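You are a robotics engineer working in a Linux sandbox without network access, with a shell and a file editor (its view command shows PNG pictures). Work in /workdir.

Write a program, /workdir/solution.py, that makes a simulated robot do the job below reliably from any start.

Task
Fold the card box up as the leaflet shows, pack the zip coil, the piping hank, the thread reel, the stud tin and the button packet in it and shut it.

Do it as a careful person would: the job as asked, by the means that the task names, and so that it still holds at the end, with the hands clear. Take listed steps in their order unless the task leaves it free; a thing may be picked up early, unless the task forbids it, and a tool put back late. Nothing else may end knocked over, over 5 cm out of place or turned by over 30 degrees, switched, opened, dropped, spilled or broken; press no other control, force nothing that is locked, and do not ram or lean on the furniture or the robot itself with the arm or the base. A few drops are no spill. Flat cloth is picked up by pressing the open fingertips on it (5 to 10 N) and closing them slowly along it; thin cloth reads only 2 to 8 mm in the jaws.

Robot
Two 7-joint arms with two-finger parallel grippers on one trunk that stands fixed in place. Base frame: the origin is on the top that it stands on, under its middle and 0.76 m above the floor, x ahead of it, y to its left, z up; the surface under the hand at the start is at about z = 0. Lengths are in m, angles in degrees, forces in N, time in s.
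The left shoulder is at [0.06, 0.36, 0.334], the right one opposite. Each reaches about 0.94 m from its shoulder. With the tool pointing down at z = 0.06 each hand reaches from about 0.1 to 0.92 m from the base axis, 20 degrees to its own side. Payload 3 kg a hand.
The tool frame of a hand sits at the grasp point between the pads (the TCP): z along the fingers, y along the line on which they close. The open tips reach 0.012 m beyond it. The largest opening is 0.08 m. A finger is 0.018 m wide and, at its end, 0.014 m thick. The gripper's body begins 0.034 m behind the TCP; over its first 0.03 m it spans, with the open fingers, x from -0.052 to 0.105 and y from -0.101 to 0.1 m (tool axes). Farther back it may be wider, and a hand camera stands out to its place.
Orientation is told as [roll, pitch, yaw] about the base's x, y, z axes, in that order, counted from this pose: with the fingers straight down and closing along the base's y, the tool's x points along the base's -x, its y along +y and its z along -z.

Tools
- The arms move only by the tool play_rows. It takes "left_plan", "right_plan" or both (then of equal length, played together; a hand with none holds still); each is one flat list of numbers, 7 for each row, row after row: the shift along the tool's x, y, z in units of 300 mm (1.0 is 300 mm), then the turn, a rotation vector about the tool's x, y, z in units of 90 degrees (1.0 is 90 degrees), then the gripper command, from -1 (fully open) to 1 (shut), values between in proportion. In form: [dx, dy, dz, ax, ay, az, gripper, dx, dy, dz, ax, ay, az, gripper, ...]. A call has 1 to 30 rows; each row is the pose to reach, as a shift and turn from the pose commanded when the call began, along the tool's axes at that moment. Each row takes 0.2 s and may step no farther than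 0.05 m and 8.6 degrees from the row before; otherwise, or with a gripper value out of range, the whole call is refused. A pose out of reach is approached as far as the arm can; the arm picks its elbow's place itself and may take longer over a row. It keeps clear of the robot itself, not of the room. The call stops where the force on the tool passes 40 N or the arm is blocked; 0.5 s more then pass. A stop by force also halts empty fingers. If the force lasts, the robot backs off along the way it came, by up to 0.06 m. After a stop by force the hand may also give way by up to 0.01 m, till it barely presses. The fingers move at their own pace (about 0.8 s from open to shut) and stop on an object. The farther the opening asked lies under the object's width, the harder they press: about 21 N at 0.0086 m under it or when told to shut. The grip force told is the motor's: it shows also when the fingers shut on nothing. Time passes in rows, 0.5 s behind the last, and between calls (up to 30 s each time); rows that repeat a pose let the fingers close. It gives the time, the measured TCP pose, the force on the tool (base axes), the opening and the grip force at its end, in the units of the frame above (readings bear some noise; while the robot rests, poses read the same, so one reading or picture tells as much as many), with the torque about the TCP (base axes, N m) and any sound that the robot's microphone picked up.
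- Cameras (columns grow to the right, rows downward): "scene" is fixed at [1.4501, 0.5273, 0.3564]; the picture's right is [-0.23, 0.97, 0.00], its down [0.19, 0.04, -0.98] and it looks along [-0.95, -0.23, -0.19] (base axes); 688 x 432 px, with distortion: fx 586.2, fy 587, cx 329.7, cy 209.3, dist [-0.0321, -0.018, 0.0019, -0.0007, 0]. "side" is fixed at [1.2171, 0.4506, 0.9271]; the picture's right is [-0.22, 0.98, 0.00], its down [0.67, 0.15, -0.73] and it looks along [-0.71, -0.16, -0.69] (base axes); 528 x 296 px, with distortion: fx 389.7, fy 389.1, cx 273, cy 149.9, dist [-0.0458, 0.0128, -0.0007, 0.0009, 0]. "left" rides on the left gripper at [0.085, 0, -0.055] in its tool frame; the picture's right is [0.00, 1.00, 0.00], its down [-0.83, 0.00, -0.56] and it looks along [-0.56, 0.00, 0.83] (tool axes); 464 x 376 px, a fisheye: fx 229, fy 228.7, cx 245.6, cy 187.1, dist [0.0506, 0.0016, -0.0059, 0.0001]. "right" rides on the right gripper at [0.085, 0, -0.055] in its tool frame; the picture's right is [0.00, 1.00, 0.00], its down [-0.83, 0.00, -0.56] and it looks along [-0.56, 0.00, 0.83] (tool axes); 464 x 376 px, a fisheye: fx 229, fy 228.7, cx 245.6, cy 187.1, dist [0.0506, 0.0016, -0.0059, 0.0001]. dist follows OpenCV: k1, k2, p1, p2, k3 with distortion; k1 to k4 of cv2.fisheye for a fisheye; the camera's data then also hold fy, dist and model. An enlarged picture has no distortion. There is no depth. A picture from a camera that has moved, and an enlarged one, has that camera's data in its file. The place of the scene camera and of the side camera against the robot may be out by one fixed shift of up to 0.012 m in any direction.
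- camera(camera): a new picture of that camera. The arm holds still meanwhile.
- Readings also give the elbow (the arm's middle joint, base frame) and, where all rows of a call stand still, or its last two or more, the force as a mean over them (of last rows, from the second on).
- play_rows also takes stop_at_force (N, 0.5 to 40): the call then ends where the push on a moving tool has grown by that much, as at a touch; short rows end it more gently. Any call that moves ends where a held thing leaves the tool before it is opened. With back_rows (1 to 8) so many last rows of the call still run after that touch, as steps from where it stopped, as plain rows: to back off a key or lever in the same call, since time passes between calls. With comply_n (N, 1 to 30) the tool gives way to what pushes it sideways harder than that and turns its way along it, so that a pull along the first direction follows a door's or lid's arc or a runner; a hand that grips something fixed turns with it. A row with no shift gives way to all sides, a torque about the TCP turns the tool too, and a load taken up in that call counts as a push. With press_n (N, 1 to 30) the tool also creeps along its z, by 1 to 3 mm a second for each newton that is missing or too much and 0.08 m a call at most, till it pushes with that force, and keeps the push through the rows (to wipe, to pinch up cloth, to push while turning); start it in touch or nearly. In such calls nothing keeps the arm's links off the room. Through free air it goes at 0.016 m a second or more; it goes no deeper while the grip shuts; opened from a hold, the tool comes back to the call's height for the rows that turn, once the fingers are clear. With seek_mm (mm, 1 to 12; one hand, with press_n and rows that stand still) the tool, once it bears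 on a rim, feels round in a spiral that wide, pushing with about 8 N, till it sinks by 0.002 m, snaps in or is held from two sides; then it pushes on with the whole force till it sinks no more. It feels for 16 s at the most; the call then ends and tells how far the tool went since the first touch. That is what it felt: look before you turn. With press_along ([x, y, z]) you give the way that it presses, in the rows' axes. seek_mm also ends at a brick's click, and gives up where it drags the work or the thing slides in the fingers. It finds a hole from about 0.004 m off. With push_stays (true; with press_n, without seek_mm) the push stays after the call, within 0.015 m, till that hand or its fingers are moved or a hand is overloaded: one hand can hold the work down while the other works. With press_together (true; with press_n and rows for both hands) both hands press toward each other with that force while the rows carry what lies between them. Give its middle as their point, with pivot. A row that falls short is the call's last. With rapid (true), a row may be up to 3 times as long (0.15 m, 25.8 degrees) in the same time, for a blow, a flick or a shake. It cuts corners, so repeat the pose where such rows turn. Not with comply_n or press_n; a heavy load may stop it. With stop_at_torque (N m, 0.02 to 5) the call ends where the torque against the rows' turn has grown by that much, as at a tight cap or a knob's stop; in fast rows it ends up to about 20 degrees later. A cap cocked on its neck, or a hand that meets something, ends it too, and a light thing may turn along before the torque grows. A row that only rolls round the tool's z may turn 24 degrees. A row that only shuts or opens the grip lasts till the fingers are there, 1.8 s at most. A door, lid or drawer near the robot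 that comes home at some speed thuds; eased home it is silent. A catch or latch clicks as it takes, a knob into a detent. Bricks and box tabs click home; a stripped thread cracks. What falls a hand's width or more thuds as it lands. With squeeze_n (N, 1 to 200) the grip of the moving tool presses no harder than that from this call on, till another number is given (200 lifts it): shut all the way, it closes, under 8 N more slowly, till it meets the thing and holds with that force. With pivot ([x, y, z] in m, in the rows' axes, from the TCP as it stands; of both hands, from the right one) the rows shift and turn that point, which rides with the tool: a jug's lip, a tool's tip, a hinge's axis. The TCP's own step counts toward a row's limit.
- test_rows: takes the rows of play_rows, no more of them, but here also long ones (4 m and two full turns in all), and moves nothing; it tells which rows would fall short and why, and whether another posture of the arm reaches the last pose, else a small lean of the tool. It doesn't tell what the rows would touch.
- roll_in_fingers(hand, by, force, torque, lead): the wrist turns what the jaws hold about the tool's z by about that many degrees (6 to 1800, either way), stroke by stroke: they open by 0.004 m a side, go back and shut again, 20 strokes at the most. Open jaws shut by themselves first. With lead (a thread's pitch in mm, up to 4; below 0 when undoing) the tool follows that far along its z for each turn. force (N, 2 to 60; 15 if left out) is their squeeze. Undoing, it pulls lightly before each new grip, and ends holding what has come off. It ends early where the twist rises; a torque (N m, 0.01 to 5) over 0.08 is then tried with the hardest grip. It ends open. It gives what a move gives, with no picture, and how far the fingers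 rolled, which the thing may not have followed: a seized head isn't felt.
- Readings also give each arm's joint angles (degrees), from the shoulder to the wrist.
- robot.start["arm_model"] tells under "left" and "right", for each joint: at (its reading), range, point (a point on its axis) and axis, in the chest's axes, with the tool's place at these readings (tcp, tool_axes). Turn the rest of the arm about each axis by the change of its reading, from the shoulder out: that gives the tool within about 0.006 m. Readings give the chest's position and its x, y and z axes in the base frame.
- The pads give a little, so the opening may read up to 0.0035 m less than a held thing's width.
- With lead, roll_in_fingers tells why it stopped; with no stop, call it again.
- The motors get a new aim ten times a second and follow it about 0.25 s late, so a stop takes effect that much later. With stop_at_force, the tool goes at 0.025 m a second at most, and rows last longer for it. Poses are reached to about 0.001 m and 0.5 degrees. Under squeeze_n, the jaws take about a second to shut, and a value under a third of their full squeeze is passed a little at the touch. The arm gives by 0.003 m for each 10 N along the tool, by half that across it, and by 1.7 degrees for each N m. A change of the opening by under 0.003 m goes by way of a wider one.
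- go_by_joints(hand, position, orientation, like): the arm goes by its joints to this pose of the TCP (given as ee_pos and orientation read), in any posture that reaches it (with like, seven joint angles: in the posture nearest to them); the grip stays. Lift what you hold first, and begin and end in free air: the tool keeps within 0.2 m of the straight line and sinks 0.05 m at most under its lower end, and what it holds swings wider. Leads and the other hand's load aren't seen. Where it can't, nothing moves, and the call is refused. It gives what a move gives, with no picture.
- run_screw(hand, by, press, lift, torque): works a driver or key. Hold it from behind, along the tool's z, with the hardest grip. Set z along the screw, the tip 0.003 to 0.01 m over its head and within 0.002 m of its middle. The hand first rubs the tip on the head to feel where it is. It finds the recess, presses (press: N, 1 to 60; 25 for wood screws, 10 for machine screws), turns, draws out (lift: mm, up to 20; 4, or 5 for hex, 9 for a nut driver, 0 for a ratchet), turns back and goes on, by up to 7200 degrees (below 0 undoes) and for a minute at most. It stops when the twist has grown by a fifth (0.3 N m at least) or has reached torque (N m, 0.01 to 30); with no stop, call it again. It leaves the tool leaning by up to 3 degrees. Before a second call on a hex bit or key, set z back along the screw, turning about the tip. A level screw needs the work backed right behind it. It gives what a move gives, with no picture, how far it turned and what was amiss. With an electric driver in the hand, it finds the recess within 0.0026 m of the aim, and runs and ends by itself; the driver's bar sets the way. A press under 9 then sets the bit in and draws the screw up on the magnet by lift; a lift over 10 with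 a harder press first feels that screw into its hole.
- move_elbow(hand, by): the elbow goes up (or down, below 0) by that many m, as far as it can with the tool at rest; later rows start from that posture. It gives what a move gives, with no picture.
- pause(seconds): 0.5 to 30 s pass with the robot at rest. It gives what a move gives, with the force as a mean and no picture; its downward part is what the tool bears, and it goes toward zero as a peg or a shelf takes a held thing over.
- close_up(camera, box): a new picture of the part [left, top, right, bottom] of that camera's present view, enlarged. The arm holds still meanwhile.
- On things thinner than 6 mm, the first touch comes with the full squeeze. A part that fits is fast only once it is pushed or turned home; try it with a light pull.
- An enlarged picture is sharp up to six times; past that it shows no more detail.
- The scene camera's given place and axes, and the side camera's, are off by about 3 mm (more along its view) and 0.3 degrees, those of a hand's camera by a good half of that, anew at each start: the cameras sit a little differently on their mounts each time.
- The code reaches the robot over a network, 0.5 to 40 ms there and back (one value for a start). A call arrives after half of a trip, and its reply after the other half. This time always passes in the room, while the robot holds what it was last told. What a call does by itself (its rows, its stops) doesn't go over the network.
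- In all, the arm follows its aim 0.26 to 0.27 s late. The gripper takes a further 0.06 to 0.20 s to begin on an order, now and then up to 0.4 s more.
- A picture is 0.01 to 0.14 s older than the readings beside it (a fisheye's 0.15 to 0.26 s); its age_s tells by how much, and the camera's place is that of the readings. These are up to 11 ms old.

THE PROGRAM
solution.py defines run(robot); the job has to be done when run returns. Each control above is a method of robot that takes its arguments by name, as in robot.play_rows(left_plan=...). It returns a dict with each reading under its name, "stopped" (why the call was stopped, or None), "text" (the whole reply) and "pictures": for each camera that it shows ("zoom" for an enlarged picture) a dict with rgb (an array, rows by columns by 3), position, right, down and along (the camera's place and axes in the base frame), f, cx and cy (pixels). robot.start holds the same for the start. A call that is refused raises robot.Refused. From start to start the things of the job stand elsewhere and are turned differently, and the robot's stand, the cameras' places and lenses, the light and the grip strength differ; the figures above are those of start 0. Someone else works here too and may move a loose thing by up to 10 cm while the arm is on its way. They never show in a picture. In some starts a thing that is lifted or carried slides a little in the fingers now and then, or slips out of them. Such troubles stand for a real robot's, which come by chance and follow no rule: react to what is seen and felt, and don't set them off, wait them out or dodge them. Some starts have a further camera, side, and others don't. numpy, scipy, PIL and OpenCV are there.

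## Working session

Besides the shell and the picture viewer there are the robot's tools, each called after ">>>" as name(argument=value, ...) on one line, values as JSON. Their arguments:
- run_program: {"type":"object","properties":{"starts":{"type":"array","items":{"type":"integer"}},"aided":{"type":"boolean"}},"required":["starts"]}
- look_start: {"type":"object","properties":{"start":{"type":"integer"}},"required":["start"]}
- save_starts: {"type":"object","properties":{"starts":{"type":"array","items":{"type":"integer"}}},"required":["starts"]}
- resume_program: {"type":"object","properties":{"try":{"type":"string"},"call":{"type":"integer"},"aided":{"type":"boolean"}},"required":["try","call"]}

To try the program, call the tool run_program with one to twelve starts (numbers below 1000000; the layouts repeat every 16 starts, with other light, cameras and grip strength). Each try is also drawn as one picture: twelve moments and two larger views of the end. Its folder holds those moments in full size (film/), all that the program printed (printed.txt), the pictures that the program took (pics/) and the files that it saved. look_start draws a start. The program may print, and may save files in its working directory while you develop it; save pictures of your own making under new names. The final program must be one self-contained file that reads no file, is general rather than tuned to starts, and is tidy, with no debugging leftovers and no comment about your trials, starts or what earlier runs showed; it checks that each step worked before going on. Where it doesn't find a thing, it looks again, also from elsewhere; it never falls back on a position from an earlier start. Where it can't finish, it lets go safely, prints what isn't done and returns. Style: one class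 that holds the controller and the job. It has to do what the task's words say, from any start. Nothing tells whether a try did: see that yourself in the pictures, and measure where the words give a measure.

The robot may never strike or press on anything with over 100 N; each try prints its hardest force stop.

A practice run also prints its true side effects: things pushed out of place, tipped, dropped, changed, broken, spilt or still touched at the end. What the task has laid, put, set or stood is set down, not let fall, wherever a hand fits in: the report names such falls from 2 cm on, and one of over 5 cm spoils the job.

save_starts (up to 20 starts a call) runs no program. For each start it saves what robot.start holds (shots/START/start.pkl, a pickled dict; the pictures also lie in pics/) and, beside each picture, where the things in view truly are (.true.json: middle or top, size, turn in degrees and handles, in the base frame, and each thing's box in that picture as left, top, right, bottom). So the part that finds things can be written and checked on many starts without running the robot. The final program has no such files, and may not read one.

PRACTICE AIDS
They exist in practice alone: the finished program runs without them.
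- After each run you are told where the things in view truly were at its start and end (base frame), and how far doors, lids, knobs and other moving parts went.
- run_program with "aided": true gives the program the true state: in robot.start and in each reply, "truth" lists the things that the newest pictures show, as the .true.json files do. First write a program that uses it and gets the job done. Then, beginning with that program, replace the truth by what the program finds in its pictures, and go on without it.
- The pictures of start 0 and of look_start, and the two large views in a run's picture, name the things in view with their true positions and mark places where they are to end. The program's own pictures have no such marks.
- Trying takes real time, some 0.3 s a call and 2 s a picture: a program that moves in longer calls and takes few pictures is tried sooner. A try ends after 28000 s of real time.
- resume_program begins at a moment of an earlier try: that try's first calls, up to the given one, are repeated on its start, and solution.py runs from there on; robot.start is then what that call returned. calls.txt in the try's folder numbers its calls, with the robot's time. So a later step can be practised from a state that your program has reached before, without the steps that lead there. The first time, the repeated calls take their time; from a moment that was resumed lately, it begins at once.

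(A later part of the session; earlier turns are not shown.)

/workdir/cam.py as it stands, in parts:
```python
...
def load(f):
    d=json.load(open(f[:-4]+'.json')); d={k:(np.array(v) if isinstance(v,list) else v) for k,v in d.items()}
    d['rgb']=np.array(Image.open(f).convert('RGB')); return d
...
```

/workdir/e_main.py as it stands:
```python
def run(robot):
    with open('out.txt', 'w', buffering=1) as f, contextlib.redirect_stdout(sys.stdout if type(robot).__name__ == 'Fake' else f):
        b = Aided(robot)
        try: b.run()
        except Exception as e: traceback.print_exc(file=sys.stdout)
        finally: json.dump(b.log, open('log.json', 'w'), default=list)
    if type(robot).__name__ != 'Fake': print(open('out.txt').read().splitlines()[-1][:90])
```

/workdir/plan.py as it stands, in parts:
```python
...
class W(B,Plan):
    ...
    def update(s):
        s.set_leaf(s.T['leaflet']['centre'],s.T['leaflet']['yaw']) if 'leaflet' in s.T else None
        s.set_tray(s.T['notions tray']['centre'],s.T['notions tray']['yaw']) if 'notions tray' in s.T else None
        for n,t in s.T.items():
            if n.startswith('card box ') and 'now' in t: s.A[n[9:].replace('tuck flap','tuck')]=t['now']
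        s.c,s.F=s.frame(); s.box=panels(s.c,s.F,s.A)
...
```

```bash
cd /workdir; cat feas.py; cat dryall.sh; python3 - <<'E'
import json,glob
T={}
for f in glob.glob('shots/6/pics/*.true.json'): T.update({t['name']:t for t in json.load(open(f))['things']})
for n in ('card box','leaflet','notions tray','zip coil','piping hank','stud tin','button packet','thread reel'): print(n,T.get(n,{}).get('centre'),T.get(n,{}).get('yaw'))
E
```

```text
import sys,time,numpy as np
sys.argv=sys.argv[:]; import fake; S=fake.S
from dry import *
np.set_printoptions(suppress=True,precision=3,linewidth=170)
def setup(i,upto=None):
    b=S.Aided(fake.Fake(i)); b.update(); b.find_goods()
    for n in OVERFOLD:
        if n==upto: break
        b.angles.update(SPRUNG[n])
    return b
def scan(b,job,step=(.03,.03,12),show=12,yaws=(-180,180),lim=400):
    rim=np.unique(np.vstack([card_rim(s) for s in job['states']+[b.angles]]).round(4),axis=0)
    P=np.stack(np.meshgrid(np.arange(.15,.47,step[0]),np.arange(.1,.54,step[1]),np.arange(*yaws,step[2]),indexing='ij'),-1).reshape(-1,3)
    ok=(b.room_for_box(P,rim)>.007)&b.supported(job,P); P=P[ok]
    if len(P)>lim: P=P[np.random.default_rng(0).permutation(len(P))[:lim]]
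    R=[]; t=time.time()
    for p in P:
        pl=b.plan_job(job,p)
        if pl: R.append((pl['clear'],p,pl))
    R.sort(key=lambda r:-r[0]); print(len(P),'of',ok.sum(),'places',len(R),'feasible, %.0fs'%(time.time()-t),'yaws',sorted({int(r[1][2]) for r in R}))
    for c,p,pl in R[:show]: print('  %.3f'%c,p,pl['hand'],{k:(v if k!='style' or isinstance(v,dict) else (v[0][0,1],v[1])) for k,v in pl['work'].items() if k not in('poses','merit')})
    return P,R
def why(b,job,P,show=10):
    n=np.zeros((2,3),int); out=[]
    for p in P:
        blocks=b.card_blocks(p,job['states'],.075)
        for k,h in enumerate(HANDS):
            best=[-9,-9,-9]
            for w,hold in job['pairs']:
                f=b.postures(h,w,p,[] if job.get('moves with the lid') else blocks); g=b.postures(OTHER[h],hold,p,blocks) if hold else None
                if f is not None: best[0]=max(best[0],f[0].max())
                if g is not None: best[1]=max(best[1],g[0].max())
                if f is not None and g is not None:
                    pl=b.plan_hand(h,w,hold,p,job)
                    if pl: best[2]=max(best[2],pl['clear'])
            n[k]+=np.array(best)>0
            if best[0]>0: out.append((best[2],best[1],best[0],h,p))
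    print('work/partner/both feasible by hand',n.tolist())
    for o in sorted(out,key=lambda o:(-o[0],-o[1]))[:show]: print('  ',np.array(o[:3]),o[3],o[4])
def places(b,job,yaws,lim=80,step=(.03,.03,12)):
    rim=np.unique(np.vstack([card_rim(s) for s in job['states']+[b.angles]]).round(4),axis=0)
    P=np.stack(np.meshgrid(np.arange(.15,.47,step[0]),np.arange(.1,.54,step[1]),np.arange(*yaws,step[2]),indexing='ij'),-1).reshape(-1,3)
    P=P[(b.room_for_box(P,rim)>.007)&b.supported(job,P)]; print(len(P),'places',sorted(set(P[:,2])))
    return P[np.random.default_rng(0).permutation(len(P))[:lim]]
def emptied(b): b.goods={}; b.set_tray(b.tray[1],np.degrees(np.arctan2(b.tray[0][1,0],b.tray[0][0,0]))); return b
def trace(b,hand,options,place,states,step=9.):
    blocks=b.card_blocks(place,states,.075); frame,origin=place_frame(np.array(place))
    for o in options['options']:
        pts=np.array([origin+frame@p for p,_ in o['poses']]); R=np.array([frame@r for _,r in o['poses']])
        palm=pts[:,None]+SPHERES[PALM,1:4]@np.swapaxes(R,-1,-2)
        print('palm',b.room_for_spheres(palm,RADII[PALM]),'tips',b.room_for_spheres(tip_spheres(pts,R,options['width']),.012)); print(' wrist',norm(pts-.207*R[...,2]-FOOT[hand]-.333*Z))
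        q,_=solve_arm(hand,pts[:1],R[:1],step); low,high=LIMITS[hand]; alive=np.ones(len(q),bool)
        for k in range(len(pts)):
            if not len(q): print('  no posture'); break
            q,miss=follow(hand,q,np.repeat(pts[k:k+1],len(q),0),np.repeat(R[k:k+1],len(q),0))
            slack=np.minimum(q-low,high-q); slack[:,3]=np.minimum(2*slack[:,3],-.6-q[:,3]); sl=.15*(slack.min(1)-.06)
            r0=b.room_for_arm(hand,arm_spheres(hand,q),()); r1=b.room_for_arm(hand,arm_spheres(hand,q),blocks)
            print('  ',k,pts[k],'alive',alive.sum(),'miss',(alive&(miss>.003)).sum(),'limit',(alive&(sl<0)).sum(),np.bincount(slack[alive&(sl<0)].argmin(1),minlength=7),'room',(alive&(r0<0)).sum(),'card',(alive&(r1<0)&(r0>0)).sum())
            alive&=(miss<.003)&(sl>0)&(r1>0)
            if not alive.any(): break
#!/bin/sh
export OMP_NUM_THREADS=1 OPENBLAS_NUM_THREADS=1
cat src/[1-8]*.py aid.py e_main.py > dry.py; rm -f w/f/*
echo ${@:-0 1 2 3 4 5 6 7 8 9 10 11 12 13 14 15} | tr ' ' '\n' | xargs -P ${P:-2} -I{} sh -c 'timeout 900 python3 -u fake.py {} > w/f/{}.txt 2>&1'
card box [0.142, 0.177, 0.002] 102.0
leaflet [0.313, -0.133, 0.133] -175.0
notions tray [0.453, 0.312, 0.006] -173.0
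zip coil [0.477, 0.406, 0.017] -173.0
piping hank [0.488, 0.316, 0.016] -173.0
stud tin [0.423, 0.248, 0.015] -173.0
button packet [0.5, 0.222, 0.016] -173.0
thread reel [0.407, 0.356, 0.018] -173.0
```

View /workdir/shots/6/pics/000_scene.png

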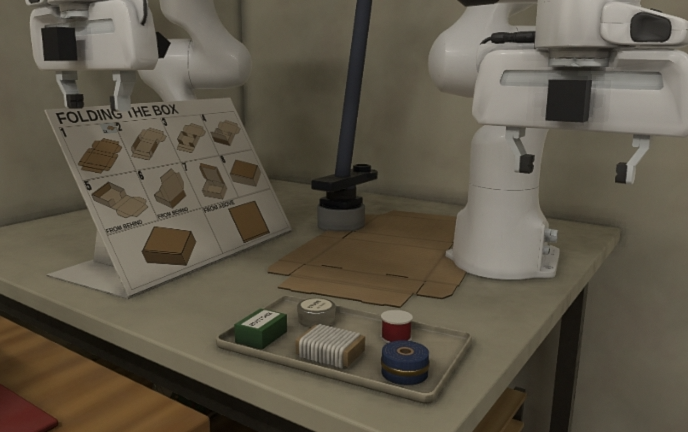

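```bash
cd /workdir && ls && wc -l src/*.py && cat mk.sh dryall.sh
```

```text
aid.py
cam.py
core.py
dry.py
dryall.sh
drysum.sh
drytail.sh
e.py
e_main.py
e_roll.py
e_tail.py
fail.pkl
fake.py
fake2.py
feas.py
g0.py
g1.py
g2.py
g3.py
gj.json
kin.py
last.sh
lay.py
lg.py
lib.py
lk.py
log.json
mk.sh
mkf.sh
mont.py
old
ops.py
out.txt
pics
plan.py
runs
scan.py
scan2.py
scan3.py
shots
solution.py
src
start0
t.py
t10.py
t11.py
t2.py
t3.py
t4.py
t5.py
t6.py
t7.py
t8.py
t9.py
vd.py
vs.py
vt.py
w
   227 src/1_arm.py
   444 src/2_card.py
   345 src/3_sight.py
   517 src/4_motion.py
   176 src/5_look.py
   370 src/6_job.py
     2 src/9_run.py
  2081 total
#!/bin/sh
cat src/[1-8]*.py aid.py "$1" > solution.py
#!/bin/sh
export OMP_NUM_THREADS=1 OPENBLAS_NUM_THREADS=1
cat src/[1-8]*.py aid.py e_main.py > dry.py; rm -f w/f/*
echo ${@:-0 1 2 3 4 5 6 7 8 9 10 11 12 13 14 15} | tr ' ' '\n' | xargs -P ${P:-2} -I{} sh -c 'timeout 900 python3 -u fake.py {} > w/f/{}.txt 2>&1'
```

```bash
cd /workdir && cat src/6_job.py
```

```text
    # ----------------------------------------------------------------------------------------------------- folding

    def stop_at(self, point, rotation):
        return dict(zip(("point", "rotation"), self.on_table(point, rotation)))

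    def hold_down(self, plan, newtons):
        """Sets the hand that holds the card, and so begins a fold."""
        hand, (spot, facing) = OTHER[plan["hand"]], plan["hold"]["poses"][1]
        point, rotation = self.on_table(spot, facing)
        self.busy += [hand, plan["hand"]]
        if plan["hold"].get("pinch"):
            self.move(hand, dict(point=above(point), rotation=rotation, opening=0.03), point + Z * 0.003, step=0.02, squeeze_n=200)
            self.take(hand)
        else:
            inside = self.on_table(spot * [1, 0.76, 1])[0]
            self.move(hand, dict(point=above(point), rotation=rotation, opening=0), inside + Z * 0.04, inside + Z * 0.01,
                      dict(point=point + Z * 0.005, step=0.01), dict(point=point + Z * 0.002, step=0.004),
                      dict(point=point - Z * newtons / 8000, step=0.0012), squeeze_n=200)
        if not self.push(hand, -Z, newtons, 0.0008):
            raise InterruptedError("nothing under the hand that holds")

    def poke(self, hand, point, rotation, out, newtons):
        """Sets the fingers against a flap's edge with a force; gives how far the aim then lies from `point`."""
        start = point + out * 0.005
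        self.move(hand, dict(point=np.r_[start[:2], self.aim[hand][0][2]], rotation=rotation, opening=0), start + Z * 0.008,
                  dict(point=point + out * 0.004, step=0.003), squeeze_n=200)
        self.move(hand, self.aim[hand][0] + Z * (point - self.pose(hand)[0])[2] - out * 0.005, step=0.0008)
        self.push(hand, -out, newtons, 0.0005, ease=newtons < 5)
        return self.aim[hand][0] - point

    def flap_stops(self, plan, name, angles):
        return [self.stop_at(*flap_pose(self.angles, name, plan["work"]["style"], angle)) for angle in angles]

    def crack_flap(self, plan, name):
        """Lifts a flat flap by friction on its edge, far enough for it to keep a gap that a finger can get under."""
        hand, out = plan["hand"], place_frame(self.place)[0] @ crease(name, self.angles)[2]
        newtons, top, bow = (14, 28, 0.007) if name == "front wall" else (12.5, 31, 0.002)
        stops = self.flap_stops(plan, name, np.linspace(self.angles[name], top, 13))
        offset = self.poke(hand, stops[0]["point"], stops[0]["rotation"], out, newtons)
        self.move(hand, *[stop["point"] + offset - out * bow * k * k for stop, k in zip(stops, np.linspace(0, 1, 13))][1:])
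        print('   crack', (self.force(hand) @ out).round(1))
        self.move(hand, self.aim[hand][0] + out * 0.032, step=0.008)
        self.measure([name], (hand, "scene"))

    def straighten(self, name):
        """Takes a wall and the panels beyond it for one straight flap with the same outer edge."""
        if name in CHAINS:
            bend = 0.52 * self.angles["wall top"] + 0.46 * self.angles["inner wall"]
            self.angles.update(flap_state(self.angles, name, self.angles[name] + bend))

    def lift_lid(self, ahead):
        """Raises the back wall by lifting the lid by one of its wings."""
        plan = self.stage(lambda: lift_job(self.angles), ahead)
        hand, goal = plan["hand"], OVERFOLD["back wall"]
        self.hold_down(plan, 22)
        angles = np.r_[np.linspace(self.angles["back wall"], goal, 29), np.linspace(goal, 28, 12)]
        stops = [self.stop_at(*lift_pose(self.angles, plan["work"]["wing"], plan["work"]["style"], angle)) for angle in angles]
        self.move(hand, dict(stops[0], point=above(stops[0]["point"]), opening=0.04), stops[0], step=0.025, squeeze_n=200)
        if self.take(hand, squeeze=12) > 0.001:
            self.move(hand, *stops[1:29])
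            self.angles.update(SPRUNG["back wall"])
            self.peak(plan)
            self.move(hand, *stops[29:])

    def fold_flap(self, name, ahead):
        """Breaks a flat flap's crease with a small lift, then gets behind its edge and folds it over."""
        goal = OVERFOLD[name]
        plan = self.stage(lambda: flap_job(self.angles, name), ahead)
        hand, out = plan["hand"], place_frame(self.place)[0] @ crease(name, self.angles)[2]
        self.hold_down(plan, 27)
        for _ in range(4):
            self.straighten(name)
            if edge_height(name, self.angles[name]) > 0.002:
                break
            self.crack_flap(plan, name)
        else:
            return
        start = self.angles[name]
        angles = np.r_[np.arange(start, 64, 3.5), np.arange(max(64, start), goal, 6), goal]
        stops = self.flap_stops(plan, name, angles)
        offset = self.poke(hand, stops[0]["point"], stops[0]["rotation"], out, (5 if name in CHAINS else 6) * (start < 25))
        for stop, a in zip(stops, angles):
            stop["point"] += offset * np.interp(a, [64, 90], [1, 0]) - out * np.interp(a - start, [0, 20, 35, 60], [0, 0.0015, 0.0015, 0])
        self.move(hand, *[stop for stop, a in zip(stops[1:], angles[1:]) if a < 134], step=0.012)
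        self.angles.update(SPRUNG[name])
        if goal > 134:
            self.move(hand, *[stop for stop, a in zip(stops, angles) if a >= 134], step=0.001 if name in SIDES else 0.0015)
            self.push(hand, -Z, 10 * (name not in SIDES), 0.001)
        height = self.pose(hand)[0][2]
        back = [stop for stop, a in zip(stops, angles) if a > 55 and (a < 134 or stop["point"][2] > height)][::-2]
        self.move(hand, *back, back[-1]["point"] + out * (0.3 * reach_of(name) if name in CHAINS else 0.008), step=0.01)

    def fold_ear(self, name, ahead):
        """Pinches an ear, turns it well past its place and back."""
        plan = self.stage(lambda: ear_job(self.angles, name), ahead)
        hand, style, goal = plan["hand"], plan["work"]["style"], OVERFOLD[name]
        self.hold_down(plan, 12)
        if name in EARS[:2] or self.angles[name] < 55:
            angles = np.r_[np.linspace((self.angles[name], 85), (goal, 85), 22), np.linspace((goal, 85), (84, 87), 10), [(82, 92)]]
            stops = [self.stop_at(*ear_pose(self.angles, name, style, *pair)) for pair in angles]
            self.move(hand, dict(stops[0], point=above(stops[0]["point"]), opening=0.06), stops[0], step=0.025, squeeze_n=200)
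            if self.take(hand) < 0.001:
                return
            self.move(hand, *stops[1:23])
            self.angles.update(SPRUNG[name])
            self.move(hand, *stops[23:])
            self.release(hand)
        if name in EARS[2:]:
            self.crimp_ear(hand, name, style)

    def crimp_ear(self, hand, name, style):
        """Squeezes a back ear flat against its side. An ear that stayed over the back wall would keep that from rising."""
        behind, ahead, shut = (self.stop_at(*crimp_pose(name, style, *spot)) for spot in ((-0.045, 0.015), (0.031, 0.015), (0.034, 0)))
        self.move(hand, above(self.aim[hand][0], 0.085), dict(behind, point=above(behind["point"], 0.085), opening=0.05),
                  dict(behind, step=0.025), dict(ahead, step=0.008), squeeze_n=200)
        self.move(hand, dict(point=(ahead["point"] + shut["point"]) / 2, opening=0.03, step=0.004), dict(shut, opening=0.012, step=0.004))
        print('   crimp', self.take(hand, 4, 12))
        del self.gripping[hand]
        self.move(hand, dict(opening=0.03), dict(ahead, opening=0.05, step=0.006), dict(behind, step=0.012), squeeze_n=200)

    def upright_side(self, name):
        """Pinches a side so that it stands upright. While it leans outwards its ear sticks up and blocks the inner wall."""
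        plan = self.plan_alone([option([self.on_table(*g["pose"])], g["merit"], grip=g)
                                for g in grip_options(self.angles) if name in g["panels"]], 0.04)
        if plan and self.take_postures(plan["postures"]) and self.confirm_place():
            self.drag(plan["hand"], plan["work"]["grip"], [])
            self.let_go()
            self.measure(SIDES)

    def roll_front(self, ahead):
        """Rolls the inner wall over the ears, squeezes the double wall and presses its tabs into their slots."""
        self.stage(lambda: roll_job(self.angles), ahead, arms=False)
        for side in SIDES:
            self.upright_side(side)
        plan = self.stage(lambda: roll_job(self.angles))
        hand, style = plan["hand"], (plan["work"]["poses"][0][1], plan["work"]["along"])
        self.hold_down(plan, 22)
        first, *path = [dict(self.stop_at(*jaw_pose(*style, x, z, width)), opening=width / 1000, step=0.012 if x > 90 else 0.004)
                        for x, z, width in roll_path(self.angles)]
        self.move(hand, dict(first, point=above(first["point"]), step=0.04), dict(first, step=0.025), squeeze_n=200)
        if self.angles["wall top"] + self.angles["inner wall"] < 60:
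            self.angles.update({"front wall": 45, "wall top": 30, "inner wall": 8})
            self.move(hand, *path[:-5])
            print('   top', self.pose(hand)[0][2], self.force(hand))
            self.peak(plan)
            self.rolls += 1
            if self.pose(hand)[0][2] > 0.0721 + 0.0005 * self.rolls:
                return self.move(hand, *path[-7:1:-1], step=0.012)
            path = path[-5:]
        self.angles.update({"front wall": 50, "wall top": 50, "inner wall": 40})
        self.move(hand, *path, dict(self.stop_at(*squeeze_pose(*style, 41, 22)), opening=0.041, step=0.002))
        self.gripping[hand] = 0.08
        if self.squeeze_front(hand, style):
            self.heard = ""
            self.grip(hand, 0, 3, squeeze_n=12)
            self.move(hand, *[self.stop_at(*jaw_pose(*style, 83.5, z, 0)) for z in (22, 9)], step=0.001)
            for newtons in (27, 35):
                if "click" not in self.heard or newtons < 30:
                    self.push(hand, -Z, newtons, 0.001)
            self.peak(plan)
            if "click" in self.heard:
                self.angles.update(SPRUNG["inner wall"])
                self.gripping[hand], self.locked = 0.03, True

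    def squeeze_front(self, hand, style):
        """Rocks the jaws on the double wall till the tabs have scraped across the floor; tells whether they have."""
        gap = 31.0
        for _ in range(5):
            for tilt, lead in ((22, 3), (22, 6), (22, 6), (15, 1), (7, 1), (0, 1)):
                c, s = np.cos(np.radians(tilt)), np.sin(np.radians(tilt))
                width = (gap + 17.5 * s) / c
                stop = self.stop_at(*squeeze_pose(*style, width - lead * (gap > 12), tilt))
                self.move(hand, dict(stop, opening=max(width - 10, 0) / 1000, step=0.002), {}, squeeze_n=24)
                gap = 1000 * self.readings[f"{hand}_grip_width"] * c - 17.5 * s
                print('%.0f' % gap, end=' ')
            if gap < 10.5:
                return gap > 5
        return False

    # ---------------------------------------------------------------------------------------- packing and shutting

    def pick_options(self, name, place):
        """Ways to take a thing whose fingers keep clear of the other things, and whose hand keeps clear of the box."""
        (width, length, *_), yaw, options = GOODS[name], self.goods[name][2], []
        point, blocks = np.r_[self.goods[name][:2], 0.004 + GRIP_HEIGHT], dict(enumerate(self.card_blocks(place, [self.angles])))
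        for start, play in itertools.product((yaw, yaw + 180) if length else range(0, 360, 15), (0.02, 0.011)):
            rotation = turn(Z, start) @ DOWN
            fingers = finger_points(width + play)
            fingers = point + fingers[fingers[:, 2] > -0.012] @ rotation.T
            room = min([thing_distance(fingers, other, at).min() for other, at in self.goods.items() if other != name] + [0.01])
            if room > 0.001 and (hand_room(np.linspace(point, above(point), 3), rotation, 0.08, blocks) > [0.004, 0.011, 0.011]).all():
                options.append(option([(point, rotation)], room + play, opening=width + play))
        return options

    def plan_pick(self, name, place):
        tray, self.tray = self.tray, (*self.tray[:3], self.tray[3] * [1, 1, 0])
        plan, self.tray = self.plan_alone(self.pick_options(name, place), 0.08, ("left",), place), tray
        return plan

    def carry_job(self, name):
        return dict(pack_job(self.angles, name, list(self.packed)), needs=functools.partial(self.plan_pick, name))

    def holds(self, name):
        return abs(self.readings["left_grip_width"] + 0.001 - GOODS[name][0]) < 0.006

    def pick_up(self, name, plan):
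        """Comes down on a thing, looking on the way whether it is still there, and lifts it; tells whether it has it."""
        planned, rotation = self.goods[name], self.on_table(*plan["work"]["poses"][1])[1]
        self.busy.append("left")
        self.move("left", dict(opening=plan["work"]["opening"]), squeeze_n=200)
        for height in (0.066, 0.004 + GRIP_HEIGHT):
            if not self.find_thing(name, [self.view("left", things=False)], planned, 0.015) or name not in self.goods:
                return False
            twist = (self.goods[name][2] - planned[2] + 90) % 180 - 90
            if norm(self.goods[name][:2] - planned[:2]) > 0.008 or abs(twist) > 12:
                return False
            self.move("left", dict(point=np.r_[self.goods[name][:2], height], rotation=turn(Z, twist) @ rotation), step=0.02,
                      **dict(stop_at_force=8) if height < 0.05 else {})
        self.take("left", squeeze=20)
        if self.holds(name):
            self.move("left", above(self.aim["left"][0]), step=0.025)
        return self.holds(name)

    def carry(self, name):
        """Brings the thing in the hand over its spot in the box; gives the pose in which to set it down, or None."""
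        for _ in range(3):
            plan = self.plan_job(pack_job(self.angles, name, list(self.packed)), self.place)
            with contextlib.suppress(InterruptedError):
                if plan and self.take_postures(plan["postures"]) and self.confirm_place():
                    return self.stop_at(*plan["work"]["poses"][1])
        return None

    def pack(self, name):
        """Takes a thing from the tray and sets it down in the box, or back on the tray if it can't get there."""
        self.stage(lambda: self.carry_job(name), [functools.partial(self.carry_job, other) for other in self.goods if other != name], False)
        plan = self.plan_pick(name, self.place)
        if plan is None or not self.take_postures(plan["postures"]):
            return
        seen, source = False, self.stop_at(*plan["work"]["poses"][1])
        with contextlib.suppress(InterruptedError):
            if self.pick_up(name, plan):
                goal = self.carry(name)
                if goal is None:
                    self.take_postures(plan["postures"])
                    goal = dict(point=np.r_[self.aim["left"][0][:2], source["point"][2]])
                with contextlib.suppress(InterruptedError):
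                    if self.holds(name):
                        self.move("left", dict(goal, point=above(goal["point"])), goal["point"] + Z * 0.045, step=0.02)
                        self.move("left", goal["point"] - Z * 0.001, step=0.004, stop_at_force=4)
                self.let_go()
                seen = self.find_thing(name, [self.view("left", things=False)], goal["point"], 0.025)
        if not seen:
            self.let_go()
            self.find_goods(list(self.goods))

    def pack_all(self):
        """Packs the middle of the box first, then what lies nearest to the left arm, whose hand leans over the rest."""
        def rank(name):
            spot = self.on_table(np.r_[GOODS[name][3], 0])[0]
            return not self.pick_options(name, self.place), name != "thread reel", norm(spot - FOOT["left"])

        self.find_tray(self.find_goods(list(self.goods)), self.tray_place)
        for _ in range(4 * len(GOODS)):
            if self.goods:
                name = min(self.goods, key=rank)
                print("pack the", name)
                with contextlib.suppress(InterruptedError):
                    self.pack(name)
                self.let_go()
            elif self.all_packed():
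                self.tray[3][2] = 0.013
                return
        raise RuntimeError("it didn't manage to pack everything")

    def all_packed(self):
        self.hover(HANDS, self.place, 0.2)
        self.measure()
        hand = min(HANDS, key=lambda h: norm(self.pose(h)[0] - self.on_table(0.17 * Z)[0]))
        views = [self.view(hand, things=False)]
        missing = [name for name in GOODS if not self.find_thing(name, views, self.whereabouts(name), 0.025)]
        if missing:
            self.find_goods(missing)
        return not self.goods

    def shut_lid(self):
        """One hand raises the lid and lowers it; the other braces the box and then pushes the tuck in."""
        plan = self.stage(lambda: shut_job(self.angles))
        hand, helper = plan["hand"], OTHER[plan["hand"]]
        self.busy += [hand, helper]
        path, self.heard = raising_path(self.angles), ""

        def go(who, spots, step, **options):
            style = plan["work" if who == hand else "hold"]["style"]
            self.move(who, *[self.stop_at(*shut_pose(style, *spot)) for spot in spots], step=step, **options)

        for who in (helper, hand):
            self.move(who, dict(opening=0.08), squeeze_n=200)
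        go(helper, BRACING[:1], 0.025)
        go(helper, BRACING[1:], 0.004)
        go(hand, path[:1], 0.025)
        go(hand, path[1:12], 0.008)
        self.peak(plan)
        go(hand, path[12:20], 0.012)
        self.peak(plan)
        self.angles.update({"back wall": 37, "lid": 20})
        go(hand, path[20:], 0.003, stop_at_force=20)
        self.peak(plan)
        go(helper, [(TUCKING[0][0], *BRACING[0][1:]), TUCKING[0]], 0.015)
        go(hand, [hook_spot(lid) for lid in (54, 60, 65)], 0.004)
        self.peak(plan)
        go(helper, TUCKING[1:], 0.005)
        for lid, ease in ((72, 0), (77, 0), (81, 3), (84, 6), (86, 9), (88, 13)):
            go(helper, [(TUCKING[-1][0] + ease, *TUCKING[-1][1:])], 0.001)
            go(hand, [hook_spot(lid)], 0.001)
            print('   tuck', lid, self.force(hand), self.force(helper))
        self.peak(plan)
        go(helper, [(TUCKING[0][0] - 15, *TUCKING[-1][1:])], 0.01)
        go(hand, [hook_spot(90, -91)], 0.001)
        self.push(hand, -Z, 16, 0.001)
        self.peak(plan)
        self.angles.update({"back wall": 90, "lid": 88, "tuck": 90})
        self.move(hand, self.aim[hand][0] + self.aim[hand][1] @ Z * -0.02, step=0.003)
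        self.peak(plan)

    # ----------------------------------------------------------------------------------------------------- the job

    def insist(self, task, work, panels, lack):
        """Works at a step, lets go and looks, until it lacks no more degrees; after two tries a few may be lacking."""
        for tolerance in (0, 0, 4, 7, 10, 12):
            if lack() <= tolerance:
                return
            if tolerance < 12:
                print(task)
                with contextlib.suppress(InterruptedError):
                    work()
                self.let_go()
                self.measure(panels)
        raise RuntimeError(f"it didn't manage to {task}")

    def fold(self, name):
        """Folds a panel; the place for it is chosen with an eye to the step that follows."""
        following, folded = dict(itertools.pairwise(OVERFOLD)).get(name), lambda: {**self.angles, **SPRUNG[name]}
        ahead = [lambda: fold_job(folded(), following) if following else shut_job(folded())]
        special = {"inner wall": self.roll_front, "back wall": self.lift_lid}
        work = special.get(name) or functools.partial(self.fold_ear if name in EARS else self.fold_flap, name)
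        lack = {"inner wall": lambda: 90 * (not self.locked), "back wall": lambda: 3 * (LEAST[name] - lid_slope(self.angles))}
        self.insist(f"fold the {name}", lambda: work(ahead), list(SPRUNG[name]), lack.get(name, lambda: LEAST[name] - self.angles[name]))

    def shut(self):
        def attempt():
            self.fold("back wall")
            with contextlib.suppress(InterruptedError):
                self.shut_lid()
            self.let_go()
            self.hover(HANDS, self.place, 0.25)
            self.call("pause", seconds=3)

        self.insist("shut the lid", attempt, ["back wall"], lambda: 5 * (174 - self.angles["back wall"] - self.angles["lid"]))

    def run(self):
        steps = [("finding the things", self.survey), *((f"folding the {name}", functools.partial(self.fold, name)) for name in OVERFOLD),
                 ("packing", self.pack_all), ("shutting the lid", self.shut)]
        try:
            while steps:
                steps[0][1]()
                del steps[0]
            print("The box is folded, packed and shut.")
        except (RuntimeError, InterruptedError, self.robot.Refused) as trouble:
            self.let_go()
            print(f"Stopped: {trouble}. Not done:", ", ".join(step for step, _ in steps))
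```

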